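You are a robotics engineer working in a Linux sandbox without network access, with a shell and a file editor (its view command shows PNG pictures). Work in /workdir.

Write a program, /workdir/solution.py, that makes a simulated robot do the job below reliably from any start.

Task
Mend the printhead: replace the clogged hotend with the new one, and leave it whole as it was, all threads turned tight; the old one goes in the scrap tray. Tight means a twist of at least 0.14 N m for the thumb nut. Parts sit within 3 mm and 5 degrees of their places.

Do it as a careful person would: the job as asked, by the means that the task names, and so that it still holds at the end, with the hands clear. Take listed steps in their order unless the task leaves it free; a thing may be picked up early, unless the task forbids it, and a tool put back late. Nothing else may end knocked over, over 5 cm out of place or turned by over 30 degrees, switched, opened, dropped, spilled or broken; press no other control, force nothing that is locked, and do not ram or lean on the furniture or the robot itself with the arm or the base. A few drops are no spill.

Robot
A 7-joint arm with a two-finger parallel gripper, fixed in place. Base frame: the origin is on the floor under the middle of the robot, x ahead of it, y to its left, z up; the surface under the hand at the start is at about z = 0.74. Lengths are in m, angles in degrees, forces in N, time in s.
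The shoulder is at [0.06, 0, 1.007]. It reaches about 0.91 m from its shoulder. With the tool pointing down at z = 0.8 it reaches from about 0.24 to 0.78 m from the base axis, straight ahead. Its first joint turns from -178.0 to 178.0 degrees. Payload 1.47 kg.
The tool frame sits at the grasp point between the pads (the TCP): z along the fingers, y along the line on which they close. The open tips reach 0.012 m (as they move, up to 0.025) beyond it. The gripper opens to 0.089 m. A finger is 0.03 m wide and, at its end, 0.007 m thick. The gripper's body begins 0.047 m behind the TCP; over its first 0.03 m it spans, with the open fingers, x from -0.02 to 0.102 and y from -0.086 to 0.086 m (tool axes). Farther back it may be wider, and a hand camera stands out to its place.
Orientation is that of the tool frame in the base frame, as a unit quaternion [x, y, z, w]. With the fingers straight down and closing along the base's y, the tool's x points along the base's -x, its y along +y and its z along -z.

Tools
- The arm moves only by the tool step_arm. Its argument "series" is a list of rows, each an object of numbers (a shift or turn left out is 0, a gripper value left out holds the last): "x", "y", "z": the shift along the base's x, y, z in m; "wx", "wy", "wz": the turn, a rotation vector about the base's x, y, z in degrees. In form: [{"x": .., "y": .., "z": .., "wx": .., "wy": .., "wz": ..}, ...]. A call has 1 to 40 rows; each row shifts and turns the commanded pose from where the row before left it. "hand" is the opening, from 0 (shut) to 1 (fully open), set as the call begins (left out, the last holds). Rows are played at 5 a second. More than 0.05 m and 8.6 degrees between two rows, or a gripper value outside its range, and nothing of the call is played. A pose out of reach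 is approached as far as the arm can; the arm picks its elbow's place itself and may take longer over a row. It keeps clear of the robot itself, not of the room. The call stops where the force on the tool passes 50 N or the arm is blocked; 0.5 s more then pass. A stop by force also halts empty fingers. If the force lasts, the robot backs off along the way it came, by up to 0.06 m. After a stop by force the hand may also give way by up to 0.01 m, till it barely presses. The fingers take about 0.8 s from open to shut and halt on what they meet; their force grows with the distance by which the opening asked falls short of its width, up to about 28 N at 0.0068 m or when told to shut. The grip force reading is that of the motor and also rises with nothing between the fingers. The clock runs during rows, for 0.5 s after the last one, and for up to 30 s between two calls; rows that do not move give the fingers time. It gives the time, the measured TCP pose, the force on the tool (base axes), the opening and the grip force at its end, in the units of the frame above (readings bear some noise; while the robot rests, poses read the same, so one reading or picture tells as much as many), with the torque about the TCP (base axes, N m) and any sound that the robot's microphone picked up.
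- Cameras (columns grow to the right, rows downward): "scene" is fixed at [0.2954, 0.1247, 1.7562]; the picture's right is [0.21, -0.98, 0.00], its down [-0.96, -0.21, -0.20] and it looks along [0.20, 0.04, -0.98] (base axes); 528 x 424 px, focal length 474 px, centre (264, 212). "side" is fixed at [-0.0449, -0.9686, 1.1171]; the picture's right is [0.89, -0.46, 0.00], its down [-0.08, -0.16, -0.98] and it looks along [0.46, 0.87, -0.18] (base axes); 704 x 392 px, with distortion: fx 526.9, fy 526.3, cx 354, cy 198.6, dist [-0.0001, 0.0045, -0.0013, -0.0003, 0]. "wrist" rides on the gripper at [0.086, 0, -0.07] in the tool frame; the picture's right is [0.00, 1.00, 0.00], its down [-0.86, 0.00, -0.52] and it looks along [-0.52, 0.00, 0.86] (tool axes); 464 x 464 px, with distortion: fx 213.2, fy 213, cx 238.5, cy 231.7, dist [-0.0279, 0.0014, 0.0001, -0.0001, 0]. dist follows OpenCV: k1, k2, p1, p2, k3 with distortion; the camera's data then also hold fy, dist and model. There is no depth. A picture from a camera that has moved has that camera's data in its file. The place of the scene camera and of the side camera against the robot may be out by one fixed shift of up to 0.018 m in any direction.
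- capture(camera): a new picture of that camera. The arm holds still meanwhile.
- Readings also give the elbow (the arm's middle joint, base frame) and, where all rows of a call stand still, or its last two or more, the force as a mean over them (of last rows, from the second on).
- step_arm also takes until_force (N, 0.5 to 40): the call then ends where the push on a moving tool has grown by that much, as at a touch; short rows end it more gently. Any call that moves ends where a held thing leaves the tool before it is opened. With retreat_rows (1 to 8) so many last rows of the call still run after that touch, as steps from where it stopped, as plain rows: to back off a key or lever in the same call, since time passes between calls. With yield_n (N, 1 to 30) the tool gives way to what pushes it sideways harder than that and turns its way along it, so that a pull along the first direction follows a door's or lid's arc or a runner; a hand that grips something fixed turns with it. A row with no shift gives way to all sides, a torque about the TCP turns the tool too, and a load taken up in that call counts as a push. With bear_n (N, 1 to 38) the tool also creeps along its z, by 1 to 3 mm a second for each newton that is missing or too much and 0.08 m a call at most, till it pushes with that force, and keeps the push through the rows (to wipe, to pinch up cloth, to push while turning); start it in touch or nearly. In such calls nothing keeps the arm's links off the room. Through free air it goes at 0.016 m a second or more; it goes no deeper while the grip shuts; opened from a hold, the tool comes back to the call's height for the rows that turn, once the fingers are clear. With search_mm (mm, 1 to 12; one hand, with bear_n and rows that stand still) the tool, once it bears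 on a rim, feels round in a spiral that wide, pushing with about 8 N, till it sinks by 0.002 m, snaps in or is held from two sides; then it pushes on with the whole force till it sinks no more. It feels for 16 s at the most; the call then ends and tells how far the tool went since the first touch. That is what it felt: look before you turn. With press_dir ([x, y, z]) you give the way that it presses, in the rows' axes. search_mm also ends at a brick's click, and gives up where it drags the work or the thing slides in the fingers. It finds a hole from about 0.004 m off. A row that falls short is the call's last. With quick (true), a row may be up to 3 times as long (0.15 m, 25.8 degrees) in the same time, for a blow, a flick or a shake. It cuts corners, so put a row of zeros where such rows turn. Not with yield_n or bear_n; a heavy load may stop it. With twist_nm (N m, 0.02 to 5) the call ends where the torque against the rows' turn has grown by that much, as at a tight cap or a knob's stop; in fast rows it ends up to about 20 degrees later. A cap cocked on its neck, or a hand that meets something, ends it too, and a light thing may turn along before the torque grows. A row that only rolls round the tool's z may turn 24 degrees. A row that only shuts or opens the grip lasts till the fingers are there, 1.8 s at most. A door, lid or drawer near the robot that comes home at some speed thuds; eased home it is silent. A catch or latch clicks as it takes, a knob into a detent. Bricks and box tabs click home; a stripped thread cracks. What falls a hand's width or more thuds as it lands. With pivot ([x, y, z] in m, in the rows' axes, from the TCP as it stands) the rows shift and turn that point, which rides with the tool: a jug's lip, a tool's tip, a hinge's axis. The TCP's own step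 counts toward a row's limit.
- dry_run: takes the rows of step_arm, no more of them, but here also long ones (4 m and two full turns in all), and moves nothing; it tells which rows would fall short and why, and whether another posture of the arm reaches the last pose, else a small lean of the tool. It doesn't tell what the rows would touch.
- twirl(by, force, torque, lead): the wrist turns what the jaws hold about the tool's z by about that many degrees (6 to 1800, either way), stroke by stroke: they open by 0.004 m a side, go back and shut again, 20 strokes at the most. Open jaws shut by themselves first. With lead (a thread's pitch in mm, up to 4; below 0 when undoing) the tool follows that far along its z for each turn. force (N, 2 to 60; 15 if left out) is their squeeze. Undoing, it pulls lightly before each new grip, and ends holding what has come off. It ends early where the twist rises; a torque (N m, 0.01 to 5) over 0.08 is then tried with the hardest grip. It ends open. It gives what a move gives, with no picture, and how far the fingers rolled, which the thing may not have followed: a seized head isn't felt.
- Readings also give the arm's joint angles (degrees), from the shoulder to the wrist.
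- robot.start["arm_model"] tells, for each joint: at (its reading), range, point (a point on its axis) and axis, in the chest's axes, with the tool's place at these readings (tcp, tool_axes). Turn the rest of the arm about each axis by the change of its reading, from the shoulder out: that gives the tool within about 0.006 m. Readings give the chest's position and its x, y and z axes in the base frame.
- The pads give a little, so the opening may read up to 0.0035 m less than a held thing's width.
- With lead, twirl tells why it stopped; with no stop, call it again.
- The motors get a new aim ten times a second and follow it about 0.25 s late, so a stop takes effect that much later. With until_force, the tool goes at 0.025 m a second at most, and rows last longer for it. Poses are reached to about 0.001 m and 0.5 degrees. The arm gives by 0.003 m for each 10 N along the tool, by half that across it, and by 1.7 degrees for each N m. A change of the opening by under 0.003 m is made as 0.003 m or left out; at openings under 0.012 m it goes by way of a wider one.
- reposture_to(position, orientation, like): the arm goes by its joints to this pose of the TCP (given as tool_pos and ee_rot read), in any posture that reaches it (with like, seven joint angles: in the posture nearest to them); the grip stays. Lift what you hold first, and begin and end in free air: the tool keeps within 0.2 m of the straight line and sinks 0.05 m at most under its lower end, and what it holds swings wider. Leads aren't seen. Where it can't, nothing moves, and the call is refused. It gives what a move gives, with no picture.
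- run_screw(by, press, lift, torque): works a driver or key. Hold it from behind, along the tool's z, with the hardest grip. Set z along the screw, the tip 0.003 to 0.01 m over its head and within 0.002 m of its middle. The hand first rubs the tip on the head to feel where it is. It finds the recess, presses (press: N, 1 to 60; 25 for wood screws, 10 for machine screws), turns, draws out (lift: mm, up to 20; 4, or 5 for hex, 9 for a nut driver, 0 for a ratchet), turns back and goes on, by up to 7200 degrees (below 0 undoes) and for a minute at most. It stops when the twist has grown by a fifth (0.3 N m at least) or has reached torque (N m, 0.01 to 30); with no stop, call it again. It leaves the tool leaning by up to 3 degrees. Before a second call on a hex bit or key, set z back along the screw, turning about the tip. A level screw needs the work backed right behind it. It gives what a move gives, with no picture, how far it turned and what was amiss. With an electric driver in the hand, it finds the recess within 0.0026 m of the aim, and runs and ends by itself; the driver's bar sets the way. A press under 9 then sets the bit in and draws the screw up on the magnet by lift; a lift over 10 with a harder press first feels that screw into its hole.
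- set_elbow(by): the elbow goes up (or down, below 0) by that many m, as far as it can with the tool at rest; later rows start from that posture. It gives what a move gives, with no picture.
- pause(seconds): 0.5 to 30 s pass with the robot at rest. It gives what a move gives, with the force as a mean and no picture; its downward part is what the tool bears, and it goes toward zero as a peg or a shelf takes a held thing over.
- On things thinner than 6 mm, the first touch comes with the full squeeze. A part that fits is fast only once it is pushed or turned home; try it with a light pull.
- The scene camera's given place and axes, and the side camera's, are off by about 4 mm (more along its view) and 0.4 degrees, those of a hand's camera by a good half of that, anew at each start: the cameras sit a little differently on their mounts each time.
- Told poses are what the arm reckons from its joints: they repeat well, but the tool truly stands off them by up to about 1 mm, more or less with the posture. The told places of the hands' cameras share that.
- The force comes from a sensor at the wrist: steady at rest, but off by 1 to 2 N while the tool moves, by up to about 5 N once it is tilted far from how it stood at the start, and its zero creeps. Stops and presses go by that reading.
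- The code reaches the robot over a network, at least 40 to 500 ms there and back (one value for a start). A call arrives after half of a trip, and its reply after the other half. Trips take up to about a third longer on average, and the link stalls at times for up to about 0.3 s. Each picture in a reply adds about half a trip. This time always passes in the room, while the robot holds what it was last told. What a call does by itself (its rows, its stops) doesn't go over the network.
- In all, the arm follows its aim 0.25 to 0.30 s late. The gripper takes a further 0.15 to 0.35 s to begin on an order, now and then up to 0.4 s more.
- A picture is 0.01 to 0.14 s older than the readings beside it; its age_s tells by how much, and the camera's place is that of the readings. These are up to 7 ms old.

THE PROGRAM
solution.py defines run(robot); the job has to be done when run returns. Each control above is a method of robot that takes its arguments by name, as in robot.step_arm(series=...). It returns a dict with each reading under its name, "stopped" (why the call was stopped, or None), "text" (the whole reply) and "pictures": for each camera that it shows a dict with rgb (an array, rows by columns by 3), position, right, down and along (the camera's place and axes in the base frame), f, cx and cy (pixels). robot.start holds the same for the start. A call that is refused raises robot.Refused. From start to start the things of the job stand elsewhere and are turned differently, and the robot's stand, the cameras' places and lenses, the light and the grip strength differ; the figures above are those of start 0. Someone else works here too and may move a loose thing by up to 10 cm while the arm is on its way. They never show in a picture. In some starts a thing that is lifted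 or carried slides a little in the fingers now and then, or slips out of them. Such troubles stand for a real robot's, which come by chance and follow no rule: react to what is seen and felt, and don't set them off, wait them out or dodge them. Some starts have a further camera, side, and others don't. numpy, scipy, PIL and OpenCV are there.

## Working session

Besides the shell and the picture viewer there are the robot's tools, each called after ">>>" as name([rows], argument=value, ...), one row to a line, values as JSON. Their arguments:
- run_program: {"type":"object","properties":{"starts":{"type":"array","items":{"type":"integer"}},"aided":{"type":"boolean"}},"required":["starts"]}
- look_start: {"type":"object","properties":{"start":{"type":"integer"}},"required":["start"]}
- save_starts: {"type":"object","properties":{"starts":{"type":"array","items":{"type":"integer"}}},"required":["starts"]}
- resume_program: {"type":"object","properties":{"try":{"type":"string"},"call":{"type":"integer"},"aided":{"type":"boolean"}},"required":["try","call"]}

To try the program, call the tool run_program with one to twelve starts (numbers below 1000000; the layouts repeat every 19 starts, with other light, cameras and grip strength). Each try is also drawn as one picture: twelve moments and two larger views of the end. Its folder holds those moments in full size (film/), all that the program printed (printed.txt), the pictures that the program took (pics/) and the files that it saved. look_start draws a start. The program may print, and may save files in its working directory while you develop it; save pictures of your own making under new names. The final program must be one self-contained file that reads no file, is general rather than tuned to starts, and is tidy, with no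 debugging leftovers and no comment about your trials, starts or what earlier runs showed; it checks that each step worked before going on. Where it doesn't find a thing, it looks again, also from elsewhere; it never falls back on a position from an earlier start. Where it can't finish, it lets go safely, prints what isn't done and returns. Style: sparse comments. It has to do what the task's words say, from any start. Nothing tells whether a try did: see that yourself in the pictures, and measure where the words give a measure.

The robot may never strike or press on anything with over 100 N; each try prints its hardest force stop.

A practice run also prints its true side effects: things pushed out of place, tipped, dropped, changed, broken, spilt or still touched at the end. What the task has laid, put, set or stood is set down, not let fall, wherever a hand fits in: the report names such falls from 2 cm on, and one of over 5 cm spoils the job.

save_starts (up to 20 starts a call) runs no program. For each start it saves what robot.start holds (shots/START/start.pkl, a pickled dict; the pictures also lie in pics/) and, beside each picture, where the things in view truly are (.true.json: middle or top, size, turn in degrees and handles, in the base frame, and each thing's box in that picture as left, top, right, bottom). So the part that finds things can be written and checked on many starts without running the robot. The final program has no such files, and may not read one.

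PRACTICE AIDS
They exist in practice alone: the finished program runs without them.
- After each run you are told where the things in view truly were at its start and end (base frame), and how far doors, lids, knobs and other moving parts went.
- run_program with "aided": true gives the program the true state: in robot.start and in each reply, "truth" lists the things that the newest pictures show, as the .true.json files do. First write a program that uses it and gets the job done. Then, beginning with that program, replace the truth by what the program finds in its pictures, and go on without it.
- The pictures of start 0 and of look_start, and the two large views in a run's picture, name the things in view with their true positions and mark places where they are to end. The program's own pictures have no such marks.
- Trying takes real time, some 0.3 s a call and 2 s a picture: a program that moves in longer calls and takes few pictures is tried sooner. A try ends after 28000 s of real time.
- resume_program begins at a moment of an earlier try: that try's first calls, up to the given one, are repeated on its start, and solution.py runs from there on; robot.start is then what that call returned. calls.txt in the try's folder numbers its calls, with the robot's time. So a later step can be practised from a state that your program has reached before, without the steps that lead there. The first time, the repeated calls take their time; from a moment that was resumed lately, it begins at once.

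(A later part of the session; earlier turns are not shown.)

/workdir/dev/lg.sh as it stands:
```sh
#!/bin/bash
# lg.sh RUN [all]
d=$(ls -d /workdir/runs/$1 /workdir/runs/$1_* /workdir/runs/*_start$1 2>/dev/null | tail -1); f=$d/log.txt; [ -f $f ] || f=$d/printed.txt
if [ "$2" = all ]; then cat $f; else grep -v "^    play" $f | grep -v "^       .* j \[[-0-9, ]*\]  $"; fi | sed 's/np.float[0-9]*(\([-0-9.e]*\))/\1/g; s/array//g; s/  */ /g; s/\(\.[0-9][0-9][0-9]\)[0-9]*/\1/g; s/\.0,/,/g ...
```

>>> run_program(starts=[0,4,6,11,17,18], aided=true)

```text
start 0: the program ran to its end; ended at 764 s after 233 calls; force stops 0; side effects: none; picture: runs/023_start0/film.png
truly, at the start (base frame, m): new hotend middle [0.481, 0.26, 0.748], turned 40.0 degrees; head cover middle [0.59, 0.126, 0.792], turned -90.0 degrees; clogged hotend middle [0.59, 0.115, 0.778], turned -90.0 degrees; scrap tray top [0.62, -0.15, 0.744], turned 90.0 degrees; scrap tray middle [0.62, -0.15, 0.751], turned -90.0 degrees; leaflet middle [0.789, 0.255, 0.873], turned -87.0 degrees; small pad middle [0.58, 0.39, 0.742], turned -90.0 degrees
truly, at the end (base frame, m): new hotend middle [0.59, 0.115, 0.778], turned -89.0 degrees; head cover middle [0.59, 0.126, 0.792], turned -90.0 degrees; clogged hotend middle [0.617, -0.137, 0.752], turned 105.0 degrees; scrap tray top [0.62, -0.15, 0.744], turned 90.0 degrees; leaflet middle [0.789, 0.255, 0.873], turned -87.0 degrees; small pad middle [0.58, 0.39, 0.742], turned -90.0 degrees; scrap tray middle [0.62, -0.15, 0.751], turned -90.0 degrees
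The printhead is mended.

start 4: the program ran to its end; ended at 1330 s after 304 calls; force stops 0; side effects: none; picture: runs/023_start4/film.png
truly, at the start (base frame, m): new hotend middle [0.753, 0.209, 0.752], turned -65.0 degrees; head cover middle [0.69, 0.176, 0.792], turned -90.0 degrees; clogged hotend middle [0.69, 0.165, 0.778], turned -90.0 degrees; scrap tray top [0.72, -0.1, 0.744], turned 90.0 degrees
truly, at the end (base frame, m): new hotend middle [0.69, 0.165, 0.778], turned -89.0 degrees; head cover middle [0.69, 0.176, 0.792], turned -90.0 degrees; clogged hotend middle [0.716, -0.089, 0.752], turned 111.0 degrees; scrap tray top [0.72, -0.1, 0.744], turned 90.0 degrees; leaflet middle [0.983, 0.128, 0.873], turned -87.0 degrees; small pad middle [0.68, 0.44, 0.742], turned -90.0 degrees; scrap tray middle [0.72, -0.1, 0.751], turned -90.0 degrees
Trying again: there is no room to grip the new hotend.
The printhead is mended.

start 6: the program ran to its end; ended at 3356 s after 522 calls; force stops 0; side effects: none; picture: runs/023_start6/film.png
truly, at the start (base frame, m): new hotend middle [0.65, 0.173, 0.752], turned -75.0 degrees; head cover middle [0.59, 0.176, 0.792], turned -90.0 degrees; clogged hotend middle [0.59, 0.165, 0.778], turned -90.0 degrees; scrap tray top [0.62, -0.1, 0.744], turned 90.0 degrees; scrap tray middle [0.62, -0.1, 0.751], turned -90.0 degrees
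truly, at the end (base frame, m): new hotend middle [0.59, 0.165, 0.778], turned -90.0 degrees; head cover middle [0.59, 0.176, 0.792], turned -90.0 degrees; clogged hotend middle [0.615, -0.09, 0.752], turned 109.0 degrees; scrap tray top [0.62, -0.1, 0.744], turned 90.0 degrees; leaflet middle [0.875, 0.17, 0.873], turned -83.0 degrees; small pad middle [0.58, 0.44, 0.742], turned -90.0 degrees; scrap tray middle [0.62, -0.1, 0.751], turned -90.0 degrees
Trying again: the new hotend slipped out of the fingers.
Trying again: the thumb nut does not come off.
Trying again: the thumb nut is no longer where it was.
The printhead is mended.

start 11: the program ran to its end; ended at 1717 s after 330 calls; force stops 0; side effects: none; picture: runs/023_start11/film.png
truly, at the start (base frame, m): new hotend middle [0.533, 0.184, 0.752], turned -121.0 degrees; head cover middle [0.59, 0.076, 0.792], turned -90.0 degrees; clogged hotend middle [0.59, 0.065, 0.778], turned -90.0 degrees; scrap tray top [0.62, -0.2, 0.744], turned 90.0 degrees; small pad middle [0.58, 0.34, 0.742], turned -90.0 degrees
truly, at the end (base frame, m): new hotend middle [0.59, 0.065, 0.778], turned -90.0 degrees; head cover middle [0.59, 0.076, 0.792], turned -90.0 degrees; clogged hotend middle [0.613, -0.189, 0.752], turned 115.0 degrees; scrap tray top [0.62, -0.2, 0.744], turned 90.0 degrees; leaflet middle [0.809, 0.081, 0.873], turned -97.0 degrees; small pad middle [0.58, 0.34, 0.742], turned -90.0 degrees; scrap tray middle [0.62, -0.2, 0.751], turned -90.0 degrees
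The printhead is mended.

start 17: the program ran to its end; ended at 1953 s after 388 calls; force stops 0; side effects: none; picture: runs/023_start17/film.png
truly, at the start (base frame, m): new hotend middle [0.665, 0.229, 0.75], turned 69.0 degrees; head cover middle [0.59, 0.226, 0.792], turned -90.0 degrees; clogged hotend middle [0.59, 0.215, 0.778], turned -90.0 degrees; scrap tray top [0.62, -0.05, 0.744], turned 90.0 degrees; scrap tray middle [0.62, -0.05, 0.751], turned -90.0 degrees
truly, at the end (base frame, m): new hotend middle [0.59, 0.215, 0.778], turned -90.0 degrees; head cover middle [0.59, 0.226, 0.792], turned -90.0 degrees; clogged hotend middle [0.63, -0.05, 0.752], turned -5.0 degrees; scrap tray top [0.62, -0.05, 0.744], turned 90.0 degrees; leaflet middle [0.846, 0.301, 0.873], turned -85.0 degrees; small pad middle [0.58, 0.49, 0.742], turned -90.0 degrees; scrap tray middle [0.62, -0.05, 0.751], turned -90.0 degrees
Trying again: the cover slipped out of the fingers.
Trying again: the clogged hotend slipped out of the fingers.
The printhead is mended.

start 18: the program ran to its end; ended at 927 s after 323 calls; force stops 0; side effects: none; picture: runs/023_start18/film.png
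truly, at the start (base frame, m): new hotend middle [0.48, 0.126, 0.753], turned 74.0 degrees; head cover middle [0.59, 0.026, 0.792], turned -90.0 degrees; clogged hotend middle [0.59, 0.015, 0.778], turned -90.0 degrees; scrap tray top [0.62, -0.25, 0.744], turned 90.0 degrees; scrap tray middle [0.62, -0.25, 0.751], turned -90.0 degrees
truly, at the end (base frame, m): new hotend middle [0.59, 0.015, 0.778], turned -90.0 degrees; head cover middle [0.59, 0.026, 0.792], turned -90.0 degrees; clogged hotend middle [0.624, -0.258, 0.752], turned -70.0 degrees; scrap tray top [0.62, -0.25, 0.744], turned 90.0 degrees; small pad middle [0.481, 0.177, 0.742], turned -105.0 degrees; leaflet middle [0.891, 0.009, 0.873], turned -91.0 degrees; scrap tray middle [0.62, -0.25, 0.751], turned -90.0 degrees
The printhead is mended.
```

```bash
cd /workdir/dev; ./lg.sh 023_start6 | grep -v "^ way\|^ tint" | sed 's/ j \[[-0-9, ]*\]//' | cut -c1-170
```

```text
STEP find_head []
 seen [(0.74, [598, 183, 740.0], -90, 0), (0.25, [598, 220, 740.0], -90, 0), (0.23, [894, 38, 740.0], -82, 0)]
@wrist3 seen [(0.86, [587, 176, 741.0], -90, 0), (0.27, [827, 75, 740.0], 68, 0), (0.25, [878, 1, 740.0], -107, 0)]
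@wrist9survey [1.12 1.25 1.63] [589.54 175.9 741.13] -89.671 0.915
leaflet (([ 11., 193., 0.]), 6.968)
 39.2 [589.6 176.5 838. ] yaw -179.4 lean 0.0 F [0, -0.2, 0.2] w 0.0 stopped in row 14 TOUCH
touch -0.001
STEP locate ['new hotend']
 locate new hotend
@scene15 seen [(0.51, [478, 209, 751.0], -159, 90), (0.38, [767, -262, 748.0], 4, 0), (0.34, [479, -263, 751.0], 164, 90)]
@wrist17 seen [(0.83, [645, 183, 748.0], -74, 0), (0.36, [552, -106, 748.0], 3, 0), (0.31, [488, -233, 748.0], -90, 180)]
@wrist23 way 1.0 177 0.74 [646.8 184.1 751.3] -76 180
 LOC new hotend [649.5 172.9 753. ] -75 180 TRUE (([ 0.5, 0.1, -1. ]), -75, 0)
STEP locate ['scrap tray']
 locate scrap tray
@scene24 seen [(0.93, [629, -97, 740.0], -90, 0), (0.57, [602, 472, 740.0], -90, 0), (0.5, [840, 444, 740.0], 90, 0)]
@wrist30 way 1.0 129 0.75 [619.7 -99.8 740.2] 90 0
 LOC scrap tray [619.7 -99.8 751.2] 90 0 TRUE (([ 0.3, -0.2, -0.2]), -90, 0)
STEP take_off ['cover']
@wrist32 plan cover 0.3 w 0.046 [ 0. 0. 20.5] twist 18 lean 0 (0.06, 0.0)
@wrist34 head [-0.16 -0.2 -0. ] 0.03 0.89
 97.5 [589.4 175.6 861.1] yaw -179.7 lean 0.2 F [0, -0.1, 0.0] w 0.046 ['heard: pop']
@wrist40 hold cover [-0.43 0.62 0.58] 0.91
 TRUE hold [ 0.8 -0.4 -0.1] tilt 0 dyaw 0
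 release 10.4 [394.6 174.8 783. ] twist 0 lean 0 tilt 0
 104.0 [394.8 174.7 782.8] yaw -152.3 lean 0.3 F [0, -0.3, 0.7] w 0.046 stopped in row 11 TOUCH
@wrist43 hold cover [-0.22 0.19 0.77] 0.89
 TRUE hold [ 0.4 -0.1 -0.4] tilt 0 dyaw -1
STEP take_off ['thumb nut']
@wrist47 plan thumb nut 0.04 w 0.019 [ 0. -0. 20.8] twist 2 lean 0 (0.033, 0.0)
@wrist50 head [ 0.06 0.1 -0. ] 0.01 0.91
 292.3 [616.6 176.8 831.3] yaw 25.9 lean 0.8 F [0, -0.3, 0.0] w 0.019 it has come off its thread and is still held 
@wrist60 hold thumb nut [-0.49 0.56 0.19] 0.94
 TRUE hold [ 0.2 0.1 -1. ] tilt 0 dyaw 179
 release 7.5 [530.1 40.3 767.5] twist 0 lean 0 tilt 0
 305.4 [530.3 38.7 766.5] yaw -175.0 lean 0.2 F [-0.2, -0.4, 0.4] w 0.019 stopped in row 12 TOUCH
@wrist63 hold thumb nut [-0.21 0.43 -2.01] 0.69
 TRUE hold [-0.4 -0.3 -0.9] tilt 0 dyaw 179
STEP take_off ['clamp bar']
@wrist67 plan clamp bar 0.3 w 0.014 [ 0. 0. 22.7] twist 18 lean 0 (0.028, 0.0)
@wrist70 head [-0.01 -0.19 -0. ] 0.01 0.85
@wrist76 hold clamp bar [-0.4 0.51 0.63] 0.75
 TRUE hold [ 0.2 -0.3 0.5] tilt 0 dyaw 0
 release 11.1 [394.1 279.8 766.4] twist 0 lean 0 tilt 0
 331.6 [393.5 280.7 766.8] yaw -140.4 lean 0.1 F [0, 0, 0.5] w 0.014 stopped in row 11 TOUCH
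@wrist79 hold clamp bar [-0.54 0.09 0.85] 0.92
 TRUE hold [1. 0.1 0.5] tilt 0 dyaw 0
STEP scrap ['clogged hotend']
 plan clogged hotend 2.36 w 0.018 [33.5 0. 20.2] twist -75 lean 0 (0.032, 0.0)
@wrist84 head [ 0.22 -0.04 -0. ] -0.05 0.9
@wrist94 hold clogged hotend [ 0.09 -0.31 -0.77] 0.82
 TRUE hold [ 0.4 -0.3 -0.6] tilt 1 dyaw 0
 release 1.3 [608.2 -68.1 772.8] twist 63 lean 0 tilt 0
@wrist96 tray [-0.6 -0.1 -0. ] 0.558
 release 1.3 [608.2 -68.1 772.8] twist 63 lean 0 tilt 0
 362.9 [607.8 -67.5 772.5] yaw 109.6 lean 0.2 F [0, -0.2, 0.3] w 0.018 stopped in row 11 TOUCH
@wrist99 hold clogged hotend [ 0.33 1.18 -0.55] 0.9
 TRUE hold [ 0.2 0.5 -0.1] tilt 1 dyaw -1
@wrist102 check clogged hotend [ 618.6 -100.3 753.4] 0.9
STEP put_on ['new hotend']
 locate new hotend
@wrist109 way 1.0 200 0.8 [646.1 183.4 751.9] -75 0
 LOC new hotend [649. 172.6 751.9] -75 0 TRUE (([1. , 0.4, 0.1]), -75, 0)
 sits (14.5, [-7.6, 56.6, -26.2])
 plan new hotend 2.26 w 0.048 [-11. -11.2 19.1] twist 2 lean 0 (0.062, 0.0)
@wrist111 hover [ 0.22 -0.13 0. ] 0.1 0.75
@wrist121 hold new hotend [-0.29 0.76 0.07] 0.83
 TRUE hold [ 0.8 -0.4 -0.1] tilt 0 dyaw 0
 398.9 [600.6 163.8 846.9] yaw -179.9 lean 0.2 F [-0.5, -0.3, 0.0] w 0.033 stopped in row 7: the held thing left the tool
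PRINT Trying again: the new hotend slipped out of the fingers.
STEP put_on ['new hotend']
 locate new hotend
@wrist132 way 1.0 -23 0.23 [519.4 184.4 751.1] 86 90
 LOC none ([0.767, 0.153, 0.751], -90, 90)
@wrist134 seen [(0.72, [766, 162, 751.0], -84, 90), (0.51, [961, -125, 751.0], 156, 90), (0.5, [989, -142, 751.0], 155, 90)]
@wrist140 way 1.0 192 0.8 [766.3 163.9 751.4] -90 90
 LOC new hotend [766.2 152.7 751.4] -90 90 TRUE (([ 0.8, 0.3, -0.4]), -90, 90)
 sits (90, [12.6, 176.6, -26.7])
 plan new hotend 12.33 w 0.048 [ -4. -11.2 19.1] twist 13 lean 45 (0.062, 0.0)
@wrist142 hover [-0.15 -1.01 -0. ] 0.71 0.79
@wrist152 hold new hotend [-3.35 1.16 4.3 ] 0.69
 TRUE hold [1.2 0.6 1.2] tilt 90 dyaw 0
@wrist154 release 16.5 [427.7 61.6 769.4] twist -2 lean -30 tilt 15
 485.6 [428.3 61.5 768. ] yaw -168.4 lean 30.0 F [0.1, -0.2, 0.7] w 0.048 stopped in row 12 TOUCH
@wrist157 hold new hotend [-0.13 0.47 -1.35] 0.87
 TRUE hold [ 0.9 -0.1 -2.5] tilt 15 dyaw 0
STEP put_on ['new hotend']
 locate new hotend
@wrist166 way 1.0 207 0.84 [413.4 69.4 748.1] -79 0
 LOC new hotend [415.5 58.4 748.1] -79 0 TRUE (([ 0.5, 0.6, -0.1]), -79, 0)
 sits (10.4, [105.1, -176.8, -30.0])
 plan new hotend 0.12 w 0.048 [ 0. -11.2 19.1] twist -1 lean 0 (0.062, 0.0)
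@wrist168 hover [ 0.03 -0.38 -0. ] 0.25 0.89
@wrist178 hold new hotend [0.15 0.43 0.07] 0.85
 TRUE hold [ 0.7 -0. -0.6] tilt 0 dyaw 0
@wrist180 hold new hotend [ 0.03 0.6 -0.04] 0.82
 TRUE hold [0.9 0.1 0.4] tilt 0 dyaw 1
 head [-0.4 0.15 -0. ] 0.01 0.9
 529.1 [589.1 164.3 800.8] yaw -179.7 lean 0.2 F [-0.1, -0.2, -0.2] w 0.048 stopped in row 8 TOUCH
 height 3.59 [ 0.05 -0.15]
 height 3.59 [ 0.05 -0.15]
@wrist189 check new hotend 0.77
 sits (2.3, [-0.1, 0.3, 0.4])
STEP put_on ['clamp bar']
 locate clamp bar
@wrist196 way 1.0 243 0.92 [392.7 280.7 743.9] 130 180
 LOC clamp bar [392.7 280.7 743.9] 130 180 TRUE (([1.3, 0.3, 0.1]), -50, 0)
 sits (39.5, [-106.1, -195.9, -46.2])
 plan clamp bar 0.01 w 0.014 [ 0. 0. 22.7] twist 0 lean 0 (0.028, 0.0)
@wrist198 hover [ 0.25 -0.45 -0. ] 0.18 0.94
@wrist208 hold clamp bar [-0.07 -0.06 0.83] 0.9
 TRUE hold [ 0.8 -0.2 -0.5] tilt 0 dyaw -180
@wrist210 hold clamp bar [-0.02 0.28 0.16] 0.79
 TRUE hold [ 0.9 0. -0.4] tilt 0 dyaw -180
 head [ 0.17 0.08 -0. ] 0.03 0.92
 571.4 [589.5 176.1 813.1] yaw -179.8 lean 0.3 F [0, 1, 0.7] w 0.014 stopped in row 18 TOUCH
 height -0.07 [-0.05 0.42]
 height -0.07 [-0.05 0.42]
@wrist217 check clamp bar 0.92
 sits (0.6, [0.3, -0.1, -0.3])
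STEP put_on ['thumb nut']
 locate thumb nut
@wrist224 way 1.0 123 0.86 [528.4 38.8 746.9] 74 0
 LOC thumb nut [528.4 38.8 746.9] 74 0 TRUE (([0.6, 0.2, 0.1]), 79, 0)
 plan thumb nut 0.09 w 0.019 [ 0. 0. 20.8] twist 5 lean 0 (0.033, 0.0)
@wrist226 hover [-0.44 -0.1 0. ] 0.1 0.95
@wrist236 hold thumb nut [-0.56 0.78 0.24] 0.93
 TRUE hold [0.8 0.6 0.3] tilt 0 dyaw 4
@wrist238 hold thumb nut [-0.38 0.46 0.15] 0.91
 TRUE hold [ 0.4 -0.2 0.1] tilt 0 dyaw 3
 head [ 0.15 -0.22 -0. ] -0.04 0.9
 609.1 [614.7 176.1 828. ] yaw -164.7 lean 0.2 F [-0.5, 0.3, 0.5] w 0.019 stopped in row 8 TOUCH
 height 5.52 [-0.4 0.47]
 height 5.52 [-0.4 0.47]
 764.1 [616. 175.8 820.1] yaw -145.7 lean 0.4 F [-0.13, -0.14, 0.09] w 0.030 the twist at the wrist rose to the torque asked for 
@wrist246 check nut False 0.86
STEP put_on ['thumb nut']
 locate thumb nut
@wrist253 way 1.0 -16 0.06 [629.7 183.2 750.1] 8 90
 LOC thumb nut [615.3 176.6 801.2] -100 0 TRUE (([ 0.7, -0.6, -0.2]), 47, 0)
 plan thumb nut 0.04 w 0.019 [ 0. 0. 20.8] twist -2 lean 0 (0.033, 0.0)
@wrist255 hover [ 0.38 -1.05 -0. ] 0.06 0.81
 1004.3 [616.2 176.9 835.7] yaw 20.0 lean 0.3 F [-0.3, -0.4, 0.2] w 0.019 it has come off its thread and is still held 
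@wrist269 hold thumb nut [0.01 0.52 3.2 ] 0.92
 TRUE hold [ 0.7 -0.3 1.7] tilt 0 dyaw 104
@wrist271 hold thumb nut [-0.55 0.46 -2. ] 0.86
 TRUE hold [-0.5 -0.3 -1.6] tilt 1 dyaw 104
 head [ 0.07 -0.11 -0. ] -0.0 0.92
 1020.3 [616.1 176.1 830.1] yaw -164.5 lean 0.2 F [-0.1, -0.3, 0.9] w 0.019 stopped in row 7 TOUCH
 height 6.29 [0.33 0.56]
 height 6.29 [0.33 0.56]
 1174.9 [616.1 176.2 823.1] yaw -150.2 lean 0.7 F [-0.44, -0.29, 0.47] w 0.029 the twist at the wrist rose to the torque asked for 
@wrist283 check nut False 0.89
STEP put_on ['thumb nut']
 locate thumb nut
@wrist290 way 1.0 -13 0.1 [629.6 186.1 750.1] 14 90
 LOC thumb nut [615.2 176.5 801.1] -110 0 TRUE (([ 0.8, -0.5, -0.1]), -43, 0)
 plan thumb nut 0.12 w 0.019 [ 0. 0. 20.8] twist 7 lean 0 (0.033, 0.0)
@wrist292 hover [ 0.6 -0.87 -0. ] 0.1 0.75
 1405.0 [616.5 175.8 833. ] yaw 21.3 lean 0.5 F [-0.3, -0.3, 0.2] w 0.019 it has come off its thread and is still held 
@wrist306 hold thumb nut [-0.03 0.1 0.85] 0.93
 TRUE hold [ 0.7 -0.3 -0.4] tilt 1 dyaw 45
@wrist308 hold thumb nut [-0.33 0.42 -0.79] 0.92
 TRUE hold [ 0.4 0.3 -0.6] tilt 1 dyaw 45
 head [ 0.03 -0.15 -0. ] 0.0 0.95
 1421.0 [616.4 176.1 827.7] yaw -164.6 lean 0.1 F [-0.5, -0.3, 0.6] w 0.019 stopped in row 7 TOUCH
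 height 5.07 [0.18 0.46]
 height 5.07 [0.18 0.46]
 1575.7 [616.9 176.2 819.5] yaw -149.3 lean 0.7 F [-0.43, 0.1, 0.69] w 0.029 the twist at the wrist rose to the torque asked for 
@wrist320 check nut False 0.84
STEP put_on ['thumb nut']
 locate thumb nut
@wrist327 way 1.0 0 0.12 [622.9 177.8 750.1] 169 90
 LOC thumb nut [615.2 176.5 801. ] -48 4 TRUE (([ 0.8, -0.5, 0. ]), -135, 0)
 plan thumb nut 0.75 w 0.019 [ 0.1 0. 20.8] twist 5 lean 0 (0.033, 0.0)
@wrist329 hover [ 0.04 -0.59 -0. ] 0.01 0.64
 1836.4 [617. 175.8 830.7] yaw 23.8 lean 2.3 F [-0.7, 0.3, 0.8] w 0.019 it has come off its thread and is still held 
@wrist344 hold thumb nut [ 0.1 0.38 -0.62] 0.83
 TRUE hold [ 0.5 0.5 -2.2] tilt 4 dyaw -134
@wrist346 release 7.6 [531.2 40. 767.8] twist 0 lean -2 tilt 0
 1853.4 [531.1 40.2 766.4] yaw -175.3 lean 2.0 F [-0.6, 0, 1.2] w 0.019 stopped in row 11 TOUCH
@wrist349 hold thumb nut [0.29 0.15 2.43] 0.31
 TRUE hold [-0.4 0.2 -3.3] tilt 5 dyaw -135
STEP put_on ['thumb nut']
 locate thumb nut
@wrist358 way 1.0 111 0.83 [527.4 39.5 747.1] -96 0
 LOC thumb nut [527.4 39.5 747.1] -96 0 TRUE (([ 0.6, 0.5, -0.1]), 170, 0)
 plan thumb nut 0.07 w 0.019 [ 0. 0. 20.8] twist -4 lean 0 (0.033, 0.0)
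@wrist360 hover [ 0.07 -0.13 0. ] 0.09 0.95
@wrist370 hold thumb nut [-0.25 0.58 -0.42] 0.89
 TRUE hold [ 1.3 0.2 -0. ] tilt 2 dyaw -93
@wrist372 hold thumb nut [-0.27 0.2 -0.31] 0.91
 TRUE hold [ 1. -0.4 0.3] tilt 2 dyaw -93
 head [-0.39 0.11 -0. ] -0.01 0.94
 1894.1 [614.9 176. 826.5] yaw -164.6 lean 0.3 F [-0.2, 0.4, 0.9] w 0.019 stopped in row 8 TOUCH
 height 5.09 [-0.43 0.31]
 height 5.09 [-0.43 0.31]
 2048.8 [616.8 176.3 819.7] yaw -158.2 lean 0.6 F [-0.35, 0.23, 0.91] w 0.029 the twist at the wrist rose to the torque asked for 
@wrist384 check nut False 0.82
STEP put_on ['thumb nut']
 locate thumb nut
@wrist391 way 1.0 -17 0.04 [629.7 188.2 750. ] -179 90
 LOC thumb nut [615.4 176.6 801.4] 4 0 TRUE (([ 0.6, -0.6, -0.4]), 103, 0)
 plan thumb nut 0.03 w 0.019 [ 0. -0. 20.8] twist -2 lean 0 (0.033, 0.0)
@wrist393 hover [ 0.48 -0.82 -0. ] 0.03 0.75
 2215.3 [616.4 176.9 825.2] yaw -137.4 lean 0.3 F [-0.44, 0.07, 1.0] w 0.030 it turns too hard, or the strokes slip, at about 0.28 N m 
 2352.7 [616.6 176.1 828.4] yaw 141.5 lean 0.5 F [-0.29, -0.11, 1.0] w 0.030 it turns too hard, or the strokes slip, at about 0.32 N m 
PRINT Trying again: the thumb nut does not come off.
STEP put_on ['thumb nut']
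 locate thumb nut
@wrist415 way 1.0 0 0.11 [622.5 178.1 750.1] -102 90
 LOC thumb nut [613.4 176.2 801. ] -135 52 TRUE (([ 2.6, -0.2, -0. ]), 121, 0)
 plan thumb nut 6.41 w 0.019 [-10.6 0. 20. ] twist 15 lean 0 (0.033, 0.0)
@wrist417 hover [-0.43 0.77 0. ] 0.03 0.32
PRINT Trying again: the thumb nut is no longer where it was.
STEP put_on ['thumb nut']
 locate thumb nut
@wrist424 way 1.0 -3 0.13 [623.2 177.5 750.1] 75 90
 LOC thumb nut [615.2 176.1 800.7] -169 0 TRUE (([ 0.8, -0.1, 0.3]), 121, 0)
 plan thumb nut 0.47 w 0.019 [ 0. 0. 20.8] twist 22 lean 0 (0.033, 0.0)
@wrist426 hover [-0.07 -0.24 -0. ] 0.07 0.61
 2476.7 [616.4 176.4 823.5] yaw -33.8 lean 0.7 F [-0.24, -0.11, 0.91] w 0.030 it turns too hard, or the strokes slip, at about 0.29 N m 
 2692.1 [616.1 175.9 836.5] yaw 26.2 lean 0.9 F [-0.2, 0, 0.8] w 0.019 it has come off its thread and is still held 
@wrist441 hold thumb nut [0.11 0.58 4.16] 0.94
 TRUE hold [ 0.5 -0. 3. ] tilt 1 dyaw -90
@wrist443 hold thumb nut [-0.44 0.33 -1.25] 0.9
 TRUE hold [-0.5 -0.1 -0.6] tilt 1 dyaw -91
 head [ 0.46 0.07 -0. ] -0.0 0.93
 2708.6 [616.3 176.3 831.6] yaw -164.8 lean 0.1 F [0, 0.5, 1.3] w 0.019 stopped in row 8 TOUCH
 height 5.0 [0.21 0.63]
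 height 5.0 [0.21 0.63]
 2875.9 [616.2 176.5 824. ] yaw -179.7 lean 0.5 F [-0.22, -0.21, 0.92] w 0.029 the twist at the wrist rose to the torque asked for 
@wrist455 check nut False 0.68
STEP put_on ['thumb nut']
 locate thumb nut
@wrist462 way 1.0 -14 0.1 [630.1 185.7 750.1] -78 90
 LOC thumb nut [615.5 176.4 801.1] -175 0 TRUE (([ 0.5, -0.4, -0.1]), 77, 0)
 plan thumb nut 0.27 w 0.019 [ 0. -0. 20.8] twist -2 lean 0 (0.033, 0.0)
@wrist464 hover [ 0.24 -0.72 -0. ] 0.01 0.75
 3120.2 [616.3 175.8 834.5] yaw 20.2 lean 1.2 F [-0.3, -0.1, 1.0] w 0.019 it has come off its thread and is still held 
@wrist478 hold thumb nut [0.18 0.34 3.76] 0.93
 TRUE hold [ 1.7 -0.1 2.2] tilt 2 dyaw -121
@wrist480 hold thumb nut [-0.33 0.4 -1.38] 0.93
 TRUE hold [ 0.6 -0.3 -0.9] tilt 1 dyaw -121
 head [-0.11 -0.14 -0. ] 0.01 0.94
 3136.7 [615.6 176. 829.3] yaw -164.8 lean 0.1 F [-0.2, 0.6, 1.1] w 0.019 stopped in row 8 TOUCH
 height 4.39 [0.06 0.53]
 height 4.39 [0.06 0.53]
 3290.3 [616.5 176.4 822.5] yaw -143.5 lean 0.7 F [-0.07, -0.17, 0.94] w 0.029 the twist at the wrist rose to the torque asked for 
 3302.4 [616.6 176.4 822.5] yaw -149.5 lean 0.8 F [-0.14, 0, 0.83] w 0.029 the twist at the wrist rose to the torque asked for 
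@wrist492 check nut True 0.84
 sits (0, [0.1, -0.1, 0.0])
STEP put_on ['cover']
 locate cover
@wrist499 way 1.0 512 0.87 [393.9 174.5 761.1] -62 0
 LOC cover [393.9 174.5 761.1] -62 0 TRUE (([ 1.1, 0.5, -0.1]), -63, 0)
 plan cover 0.0 w 0.046 [ 0. -0. 20.5] twist 0 lean 0 (0.06, 0.0)
@wrist501 hover [ 0.93 0.01 -0. ] 0.03 0.9
@wrist508 hold cover [-0.38 0.08 0.33] 0.89
 TRUE hold [ 0.5 -0.4 -0.7] tilt 0 dyaw -1
@wrist510 hold cover [-0.6 0.44 0.42] 0.91
 TRUE hold [ 0.8 -0.2 -0.6] tilt 0 dyaw 0
 head [-0.22 0.3 -0. ] -0.0 0.93
 3346.4 [589.1 176. 813.5] yaw -179.9 lean 0.2 F [0.5, 0.7, 1.2] w 0.046 stopped in row 31 TOUCH
 height 0.61 [-0.2 0.41]
 height 0.61 [-0.2 0.41]
 3348.6 [589.4 176.3 812.4] yaw 180.0 lean 0.3 F [-7.98, -1.98, 20.19] w 0.046 ['heard: snap']
@wrist521 check cover 0.94
 sits (0.2, [-0.1, -0.2, -0.8])
PRINT The printhead is mended.
```

```bash
cd /workdir/dev; ./lg.sh 023_start6 all | grep -A7 "height 5.52" | tail -8; for r in 0 4 11 17 18; do echo "== $r"; ./lg.sh 023_start$r all | grep -B5 "check nut" | sed 's/ j \[[-0-9, ]*\]//' | grep -v play; done; grep -rh "twirl\|rolled" ../runs/01[0-6]*/printed.txt | cut -c1-400 | head -20
```

```text
 height 5.52 [-0.4 0.47]
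 670.8 [616.2 176.3 824.9] yaw 14.9 lean 0.4 F [-0.1, -0.29, 0.3] w 0.029 j [44, 35, -31, 98, 22, 53, 169] 
 730.9 [616.2 176.2 821.8] yaw 14.5 lean 0.9 F [0.17, -0.15, -0.44] w 0.029 j [41, 34, -28, 99, 21, 51, 170] 
 764.1 [616. 175.8 820.1] yaw -145.7 lean 0.4 F [-0.13, -0.14, 0.09] w 0.030 j [10, 31, 9, 100, -6, 49, -13] the twist at the wrist rose to the torque asked for 
 773.2 [616.3 176.4 819.8] yaw 94.5 lean 0.6 F [-0.2, -0.28, 0.18] w 0.029 j [28, 32, -13, 100, 9, 49, 97] 
 play 5 {}
 774.9 [616.3 176.4 860.2] yaw 94.5 lean 0.6 F [0.1, -0.2, 0.0] w 0.029 j [29, 28, -14, 98, 8, 54, 98] 
@wrist246 check nut False 0.86
== 0
 638.3 [615.9 126.3 823.7] yaw 4.1 lean 1.0 F [-0.36, 0.09, -0.36] w 0.029 
 692.2 [616. 126.2 822.4] yaw 113.0 lean 0.4 F [-0.12, -0.06, -0.2] w 0.03 the twist at the wrist rose to the torque asked for 
 705.6 [615.9 126.6 822.4] yaw 92.2 lean 0.3 F [-0.12, -0.22, -0.33] w 0.030 the twist at the wrist rose to the torque asked for 
 707.2 [616.2 126.5 862.9] yaw 92.2 lean 0.3 F [-0.3, -0.4, -0.6] w 0.030 
@wrist200 check nut True 0.9
== 4
 794.7 [715.8 176.3 822.8] yaw 23.4 lean 0.2 F [0.03, -0.31, -0.27] w 0.029 
 829.3 [716.3 176.5 822.9] yaw -149.8 lean 0.3 F [0.1, -0.4, -0.59] w 0.029 the twist at the wrist rose to the torque asked for 
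 838.7 [716.3 176.6 822.8] yaw 90.5 lean 0.5 F [0.26, -0.47, -0.66] w 0.029 
 840.8 [716.4 176.8 863.1] yaw 90.3 lean 0.5 F [0.1, -0.5, -0.8] w 0.029 
@wrist238 check nut False 0.9
--
 1214.0 [716.2 176.4 820.6] yaw 23.4 lean 0.9 F [0.85, -0.71, -0.98] w 0.029 
 1247.3 [717. 176.7 820.2] yaw -149.9 lean 0.7 F [0.98, -0.88, -0.74] w 0.029 the twist at the wrist rose to the torque asked for 
 1259.9 [717.1 176.7 819.8] yaw -153.3 lean 0.7 F [0.76, -0.72, -0.53] w 0.029 the twist at the wrist rose to the torque asked for 
 1261.8 [716.9 176.4 859.9] yaw -153.3 lean 0.8 F [0.9, -0.7, -0.7] w 0.029 
@wrist271 check nut True 0.85
== 11
 687.6 [616.1 76.3 822.2] yaw -0.3 lean 0.6 F [-0.01, 0.03, 0.18] w 0.030 
 722.1 [616.2 76.4 821.4] yaw -174.8 lean 0.3 F [-0.2, -0.16, 0.29] w 0.030 the twist at the wrist rose to the torque asked for 
 741.3 [616.3 77.1 821.1] yaw 63.8 lean 0.4 F [-0.06, 0.18, 0.29] w 0.029 
 743.1 [616.1 77.3 861.1] yaw 63.8 lean 0.4 F [-0.2, -0.1, 0.2] w 0.029 
@wrist201 check nut False 0.6
--
 1172.7 [616.2 76.9 823.2] yaw -0.2 lean 0.8 F [-0.08, 0.05, -0.03] w 0.029 
 1206.8 [616.7 76.9 822.9] yaw -161.9 lean 0.3 F [-0.2, 0.08, 0.41] w 0.029 the twist at the wrist rose to the torque asked for 
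 1225.7 [616.3 77. 822.8] yaw 77.8 lean 0.4 F [-0.18, -0.17, 0.39] w 0.029 
 1227.6 [615.9 76.5 862.7] yaw 77.7 lean 0.4 F [-0.1, -0.1, 0.3] w 0.029 
@wrist264 check nut False 0.8
--
 1599.8 [615.9 76.2 825.3] yaw -0.3 lean 0.6 F [-0.29, -0.01, -0.06] w 0.029 
 1633.4 [616.2 76.3 825.3] yaw -165.1 lean 0.6 F [-0.03, 0.19, -0.05] w 0.029 the twist at the wrist rose to the torque asked for 
 1649.9 [616.3 76.1 825.1] yaw 132.5 lean 0.7 F [-0.05, 0.05, 0.03] w 0.029 the twist at the wrist rose to the torque asked for 
 1651.8 [615.8 75.9 864.6] yaw 132.5 lean 0.7 F [-0.2, -0.1, -0.3] w 0.029 
@wrist297 check nut True 0.88
== 17
 940.6 [616.5 225. 824.6] yaw 13.9 lean 0.9 F [0.86, 0.3, -0.23] w 0.029 
 974.7 [616. 225.1 824.1] yaw 154.5 lean 0.9 F [0.93, 0.42, -0.47] w 0.029 the twist at the wrist rose to the torque asked for 
 993.0 [616.2 223.6 824.1] yaw 32.2 lean 0.9 F [1, 0.78, -0.34] w 0.029 
 995.0 [616. 224.1 863.7] yaw 32.2 lean 1.1 F [1.2, 0.5, -0.5] w 0.029 
@wrist279 check nut False 0.86
--
 1376.7 [616.2 225.2 822.4] yaw 13.9 lean 1.3 F [1.07, 0.75, -0.52] w 0.029 
 1410.3 [615.5 225.5 822.4] yaw 151.9 lean 1.2 F [1.2, 0.73, -0.37] w 0.029 the twist at the wrist rose to the torque asked for 
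 1428.9 [615.9 225. 822.5] yaw 30.4 lean 1.3 F [1.4, 0.63, -0.46] w 0.029 
 1430.9 [616. 225.1 862. ] yaw 30.4 lean 1.3 F [1, 0.9, -0.5] w 0.029 
@wrist316 check nut False 0.81
--
 1819.6 [616.5 225.2 824.3] yaw 14.0 lean 0.6 F [1.12, 0.48, -0.2] w 0.029 
 1853.5 [615.9 225.2 823.7] yaw 151.4 lean 0.6 F [1.36, 0.66, -0.14] w 0.029 the twist at the wrist rose to the torque asked for 
 1868.0 [616.2 225.1 823.7] yaw 116.8 lean 0.5 F [1.42, 0.6, 0.01] w 0.029 the twist at the wrist rose to the torque asked for 
 1870.0 [616.3 225.2 864. ] yaw 116.8 lean 0.5 F [1.2, 0.4, -0.2] w 0.029 
@wrist353 check nut True 0.93
== 18
 810.9 [615.5 25.7 823. ] yaw -11.0 lean 0.5 F [-0.25, -0.45, 0.81] w 0.030 
 851.8 [616. 25.4 822.9] yaw 131.5 lean 0.4 F [-0.22, -0.22, 0.79] w 0.030 the twist at the wrist rose to the torque asked for 
 864.5 [616. 25.2 822.8] yaw 119.3 lean 0.5 F [-0.02, -0.38, 0.7] w 0.029 the twist at the wrist rose to the torque asked for 
 866.1 [615.9 24.9 863.1] yaw 119.3 lean 0.5 F [-0.1, -0.4, 0.9] w 0.029 
@wrist288 check nut True 0.81
twirl 551.0 [0.6162, 0.1258, 0.8258] [9.6, 0.8, 0.7] F [-0.14, -0.04, -0.26] M [0.01, -0.01, -0.02] w 0.0308 0.2 j7 171.0 ['fingers rolled: 1070.0', 'strokes: 7'] 
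fingers rolled: 1070.0
twirl 611.4 [0.616, 0.1259, 0.823] [9.3, 0.3, 0.8] F [-0.2, -0.1, -0.24] M [-0.01, -0.03, -0.01] w 0.0308 0.0 j7 170.6 ['fingers rolled: 900.0', 'strokes: 6'] 
fingers rolled: 900.0
twirl 644.7 [0.6161, 0.1258, 0.8231] [-149.0, 0.2, 1.0] F [-0.22, -0.04, -0.3] M [0.0, -0.01, -0.02] w 0.0295 0.1 j7 -15.8 ['fingers rolled: 208.0', 'strokes: 4', 'stopped: the twist at the wrist rose to the torque asked for'] 
fingers rolled: 208.0
twirl 0.17 644.9 [0.6158, 0.1258, 0.8223] [161.8, 0.2, 0.8] F [-0.12, -0.2, -0.37] M [0.01, 0.0, -0.03] w 0.0295 0.0 j7 29.9 ['fingers rolled: 183.0', 'strokes: 4', 'stopped: the twist at the wrist rose to the torque asked for'] 
twirl 0.2 656.9 [0.6162, 0.1258, 0.8223] [156.9, 0.3, 0.4] F [-0.2, -0.06, -0.34] M [0.03, -0.02, -0.02] w 0.0295 0.0 j7 34.8 ['fingers rolled: 1.0', 'strokes: 2', 'stopped: the twist at the wrist rose to the torque asked for'] 
twirl 0.24 669.5 [0.6163, 0.1257, 0.8222] [149.1, 0.2, 0.3] F [-0.12, -0.12, -0.41] M [0.0, -0.02, -0.01] w 0.0295 0.1 j7 42.0 ['fingers rolled: 1.0', 'strokes: 2', 'stopped: the twist at the wrist rose to the torque asked for'] 
twirl 0.3 702.3 [0.616, 0.1254, 0.8219] [89.2, 0.1, 0.2] F [-0.19, -0.12, -0.23] M [0.02, 0.01, -0.02] w 0.0295 0.0 j7 97.3 ['fingers rolled: 300.0', 'strokes: 5'] 
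twirl 0.6 732.2 [0.6161, 0.1259, 0.8217] [149.8, 0.4, 0.1] F [0.17, -0.07, -0.38] M [0.02, 0.0, -0.03] w 0.0295 0.0 j7 41.5 ['fingers rolled: 300.0', 'strokes: 3'] 
```

```bash
cd /workdir/dev; ./lg.sh 023_start17 | sed 's/ j \[[-0-9, ]*\]//' | cut -c1-170 | sed -n '8,125p' | grep -v "TRUE hold\|head \[\|tint"; echo; ./lg.sh 023_start4 | sed 's/ j \[[-0-9, ]*\]//' | cut -c1-170 | grep -A42 "STEP put_on \['new" | head -44
```

```text
STEP locate ['new hotend']
 locate new hotend
@scene15 seen [(0.53, [983, 618, 748.0], -70, 0), (0.49, [949, 601, 751.0], -17, 90), (0.46, [464, 377, 748.0], -172, 180)]
@wrist17 seen [(0.92, [663, 215, 748.0], 69, 0), (0.41, [164, 146, 748.0], 16, 0), (0.41, [162, 147, 748.0], 7, 180)]
@wrist23 way 1.0 179 0.74 [662.3 217.4 748.9] 66 180
 way 0.9 179 0.74 [662.7 217.1 749.6] 66 0
 way 0.8 183 0.78 [663.3 215.9 752. ] 69 8
 LOC new hotend [666.9 227.6 748.9] 66 180 TRUE (([-1.9, 1.4, 1.1]), 69, 11)
STEP locate ['scrap tray']
 locate scrap tray
@scene24 seen [(0.98, [613, -49, 740.0], 90, 0), (0.54, [614, -283, 740.0], 0, 0), (0.4, [395, -38, 740.0], -90, 0)]
@wrist30 way 1.0 157 0.85 [620.2 -51.3 739.7] 90 0
 LOC scrap tray [620.2 -51.3 750.7] 90 0 TRUE (([-0.2, 1.3, 0.3]), -90, 0)
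STEP take_off ['cover']
@wrist32 plan cover 0.39 w 0.046 [ 0. 0. 20.5] twist 23 lean 0 (0.06, 0.0)
 120.4 [591.9 225.3 859.7] yaw 179.7 lean 0.1 F [0.2, 0, -0.3] w 0.045 ['heard: pop']
@wrist44 hold cover [-0.4 -0.38 0.89] 0.91
 release 10.4 [396.7 225.9 781.8] twist 0 lean 0 tilt 0
 124.1 [396.5 225.8 843.3] yaw -145.8 lean 0.4 F [0.4, -0.1, 0.2] w 0.010 stopped in row 11: the held thing left the tool
PRINT Trying again: the cover slipped out of the fingers.
STEP take_off ['cover']
@wrist50 locate cover
@wrist57 way 1.0 84 0.6 [439.5 227.8 760.4] -59 180
 way 0.9 79 0.52 [437.3 227.7 765.3] 103 90
 way 0.8 70 0.5 [442.3 226.1 746.7] 64 96
 way 1.0 473 0.88 [424.7 218.9 761. ] 121 0
 way 0.9 473 0.88 [424.7 218.9 761. ] 121 0
 way 0.8 455 0.86 [424.7 219.2 760.9] 121 1
 LOC cover [424.7 218.9 761. ] 121 0 TRUE (([-1.7, 1.1, 0. ]), -59, 0)
 plan cover 0.2 w 0.046 [ 0. -0. 20.5] twist 0 lean 0 (0.06, 0.0)
@wrist59 hover [-0.22 0.42 -0. ] 0.2 0.95
@wrist69 hold cover [-0.14 0.38 0.8 ] 0.88
 release 11.6 [381.6 315.1 781.7] twist 0 lean 0 tilt 0
 183.2 [382.1 314.9 781.6] yaw -135.8 lean 0.2 F [0.5, 0, 0.5] w 0.045 stopped in row 11 TOUCH
@wrist72 hold cover [-0.27 0.55 0.76] 0.88
STEP take_off ['thumb nut']
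@wrist76 plan thumb nut 0.12 w 0.019 [-0. -0. 20.8] twist 7 lean 0 (0.033, 0.0)
 387.8 [616. 225.4 832. ] yaw 24.7 lean 0.4 F [0.5, 0.2, -0.5] w 0.019 it has come off its thread and is still held 
@wrist93 hold thumb nut [-0.57 -0.78 0.79] 0.85
 release 7.5 [531.2 90. 767.3] twist 0 lean 0 tilt 0
 402.6 [530.4 90.4 767.6] yaw -168.9 lean 0.2 F [0.5, 0, 0.1] w 0.019 stopped in row 11 TOUCH
@wrist96 hold thumb nut [0.11 0.2 1.26] 0.62
STEP take_off ['clamp bar']
@wrist100 plan clamp bar 0.39 w 0.014 [ 0. 0. 22.7] twist 23 lean 0 (0.028, 0.0)
@wrist113 hold clamp bar [-0.43 0.09 -0.06] 0.7
 release 9.9 [396.5 196. 766.5] twist 0 lean 0 tilt 0
 440.7 [396.8 196. 766.7] yaw -150.2 lean 0.3 F [0.4, 0.2, 0.1] w 0.014 stopped in row 11 TOUCH
@wrist116 hold clamp bar [-0.81 0.24 -0.13] 0.86
STEP scrap ['clogged hotend']
 plan clogged hotend 2.27 w 0.018 [33.5 0. 20.2] twist -70 lean 0 (0.032, 0.0)
@wrist131 hold clogged hotend [ 0.1 0.94 -0.28] 0.83
 release 1.3 [606.1 -20.6 771.3] twist 63 lean 0 tilt 0
 470.2 [594.2 164.8 851.6] yaw -109.8 lean 0.0 F [0.4, 0.3, -0.3] w 0.0 stopped in row 5: the held thing left the tool
PRINT Trying again: the clogged hotend slipped out of the fingers.
STEP scrap ['clogged hotend']
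 locate scrap tray
@wrist142 way 1.0 174 0.91 [620.4 -51.8 739.2] 90 0
 LOC scrap tray [620.4 -51.8 750.2] 90 0 TRUE (([-0.4, 1.8, 0.8]), -90, 0)
 locate clogged hotend
@wrist148 way 1.0 22 0.38 [661.5 215.8 750.6] 93 90
 way 0.9 11 0.41 [662. 214.5 757. ] -94 90
 way 0.8 19 0.37 [659.8 211.8 768. ] 161 135
 way 1.0 20 0.39 [660.9 201. 750.3] 93 90
 way 0.9 -6 0.28 [650.5 206.4 794.4] 146 90
 way 0.8 1 0.3 [653.5 204.5 793.7] 145 52
 way 1.0 -22 0.15 [545.2 247.3 775.1] -52 90
 way 0.9 -12 0.27 [531.8 250.3 772.8] 0 0
 way 0.8 4 0.31 [535.2 256.1 780.2] -1 35
 way 1.0 -15 0.22 [526.9 216.9 750.7] -54 90
 way 0.9 -4 0.28 [531.7 220.8 772.3] -1 180
 way 0.8 -4 0.29 [532.2 214.8 774.8] -1 136
 way 1.0 -13 0.18 [554.9 180.6 747.8] 129 180
 way 0.9 -45 0.19 [553.8 169.9 809. ] 11 0
 way 0.8 -14 0.27 [557. 179. 813.8] -32 61
 LOC none ([0.463, 0.183, 0.748], -23, 180)
@wrist150 seen [(0.86, [455, 187, 748.0], -24, 180), (0.73, [709, 259, 753.0], 141, 90), (0.35, [482, -194, 748.0], 177, 180)]
@wrist156 way 1.0 239 0.92 [454.3 185.9 747.8] -23 0
 way 0.9 239 0.91 [454.2 185.9 747.9] -23 0
 way 0.8 242 0.92 [454.4 185.9 747.5] -23 1
 LOC clogged hotend [464.6 181.6 747.8] -23 0 TRUE (([-1.6, 1.4, 0.2]), -23, 180)
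 plan clogged hotend 1.46 w 0.022 [ 0. 0. 20.2] twist 48 lean 0 (0.036, 0.0)
@wrist158 hover [ 0.72 0.08 -0. ] 0.54 0.78
@wrist168 hold clogged hotend [-0.84 0.04 -0.51] 0.87
 release 0.4 [620.5 -51.8 771.4] twist 0 lean 0 tilt 0
@wrist170 tray [-0.1 0.8 -0. ] 0.841
 release 0.2 [620.5 -51.8 771.4] twist 0 lean 0 tilt 0
 583.8 [620.9 -50.6 772.1] yaw 175.0 lean 0.3 F [0.7, 0.2, 0.1] w 0.021 stopped in row 11 TOUCH
@wrist173 hold clogged hotend [-0.9 0.26 -1.03] 0.87
@wrist176 check clogged hotend [620.2 -50.7 751.5] 0.86
STEP put_on ['new hotend']
 locate new hotend
@wrist183 way 1.0 71 0.67 [713.5 262.1 747.3] 65 0
 way 0.9 72 0.56 [714.2 258.9 746.8] 70 90
 way 0.8 82 0.69 [714.6 257.2 742. ] -3 82
 way 1.0 1 0.3 [684.8 266.8 750.7] -24 90
 way 0.9 -8 0.28 [678.9 262.9 803.9] 169 0
 way 0.8 10 0.33 [678.1 262.2 798. ] 173 42
 way 1.0 57 0.51 [718.5 273.1 747.4] -119 180
 way 0.9 29 0.47 [712. 270.8 769.3] -14 90
 way 0.8 22 0.45 [712.5 275.5 776.1] -90 63
 way 1.0 -27 0.2 [615. 146.4 747.5] 43 0

STEP put_on ['new hotend']
 locate new hotend
@wrist119 way 1.0 206 0.83 [748.8 219.6 751.8] -66 180
 tint new hotend -0.05
 way 0.9 213 0.84 [748.9 219.7 752.2] -66 180
 way 0.8 211 0.84 [748.9 219.7 752.3] -66 1
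 LOC new hotend [753.5 209.4 751.8] -66 180 TRUE (([-0.5, -0.4, 0.2]), -65, 0)
 sits (24.5, [-43, 57.7, -26.3])
PRINT Trying again: there is no room to grip the new hotend.
STEP put_on ['new hotend']
 locate new hotend
@wrist126 way 1.0 202 0.82 [748.9 219.8 752. ] -66 0
 tint new hotend -0.05
 way 0.9 208 0.83 [748.9 219.8 752.4] -66 0
 way 0.8 210 0.84 [749. 219.8 752.5] -66 180
 LOC new hotend [753.6 209.6 752. ] -66 0 TRUE (([-0.6, -0.6, -0. ]), -65, 0)
 sits (24.5, [-43.1, 57.8, -26.1])
 plan new hotend 15.45 w 0.048 [-11. -11.2 19.1] twist -7 lean 8 (0.060, 0.003)
@wrist128 hover [-0.01 0.11 0. ] 0.21 0.78
@wrist138 hold new hotend [ 0.22 -0.25 0.37] 0.77
 TRUE hold [-1.1 0.4 0.6] tilt 0 dyaw 0
@wrist140 release 12.0 [521.3 77.8 768.9] twist -1 lean 8 tilt 0
 490.3 [521.7 77.6 768.7] yaw -169.2 lean 7.9 F [-0.2, 0.2, 0.0] w 0.048 stopped in row 11 TOUCH
@wrist143 hold new hotend [ 0.22 -0.6 0.33] 0.87
 TRUE hold [-0.4 -0.1 -0.1] tilt 0 dyaw 0
STEP put_on ['new hotend']
 locate new hotend
@wrist152 way 1.0 198 0.78 [511.9 87.7 747.7] -79 0
 tint new hotend -0.06
 way 0.9 198 0.78 [511.9 87.7 747.7] -79 0
 way 0.8 202 0.79 [511.9 87.6 747.4] -79 178
 LOC new hotend [514. 76.7 747.7] -79 0 TRUE (([-1. , -0.7, 0.3]), -79, 0)
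 sits (10.9, [89.5, -179, -30.4])
 plan new hotend 0.05 w 0.048 [ 0. -11.2 19.1] twist -1 lean 0 (0.062, 0.0)
@wrist154 hover [-0.47 -0.13 -0. ] 0.39 0.83
@wrist164 hold new hotend [ 0.42 -0.09 -0.58] 0.8
 TRUE hold [-0.3 0.7 -0.4] tilt 0 dyaw 1
@wrist166 hold new hotend [ 0.47 -0.42 -0.61] 0.84
 TRUE hold [-0.9 0.3 -0.2] tilt 0 dyaw 0
 head [ 0.07 -0.08 -0. ] -0.06 0.89
 546.4 [690.1 165.4 799.8] yaw 179.9 lean 0.2 F [-0.4, 0.1, -0.5] w 0.048 stopped in row 9 TOUCH
 height 2.52 [-0.26 -0.16]
 height 2.52 [-0.26 -0.16]
@wrist175 check new hotend 0.78
```

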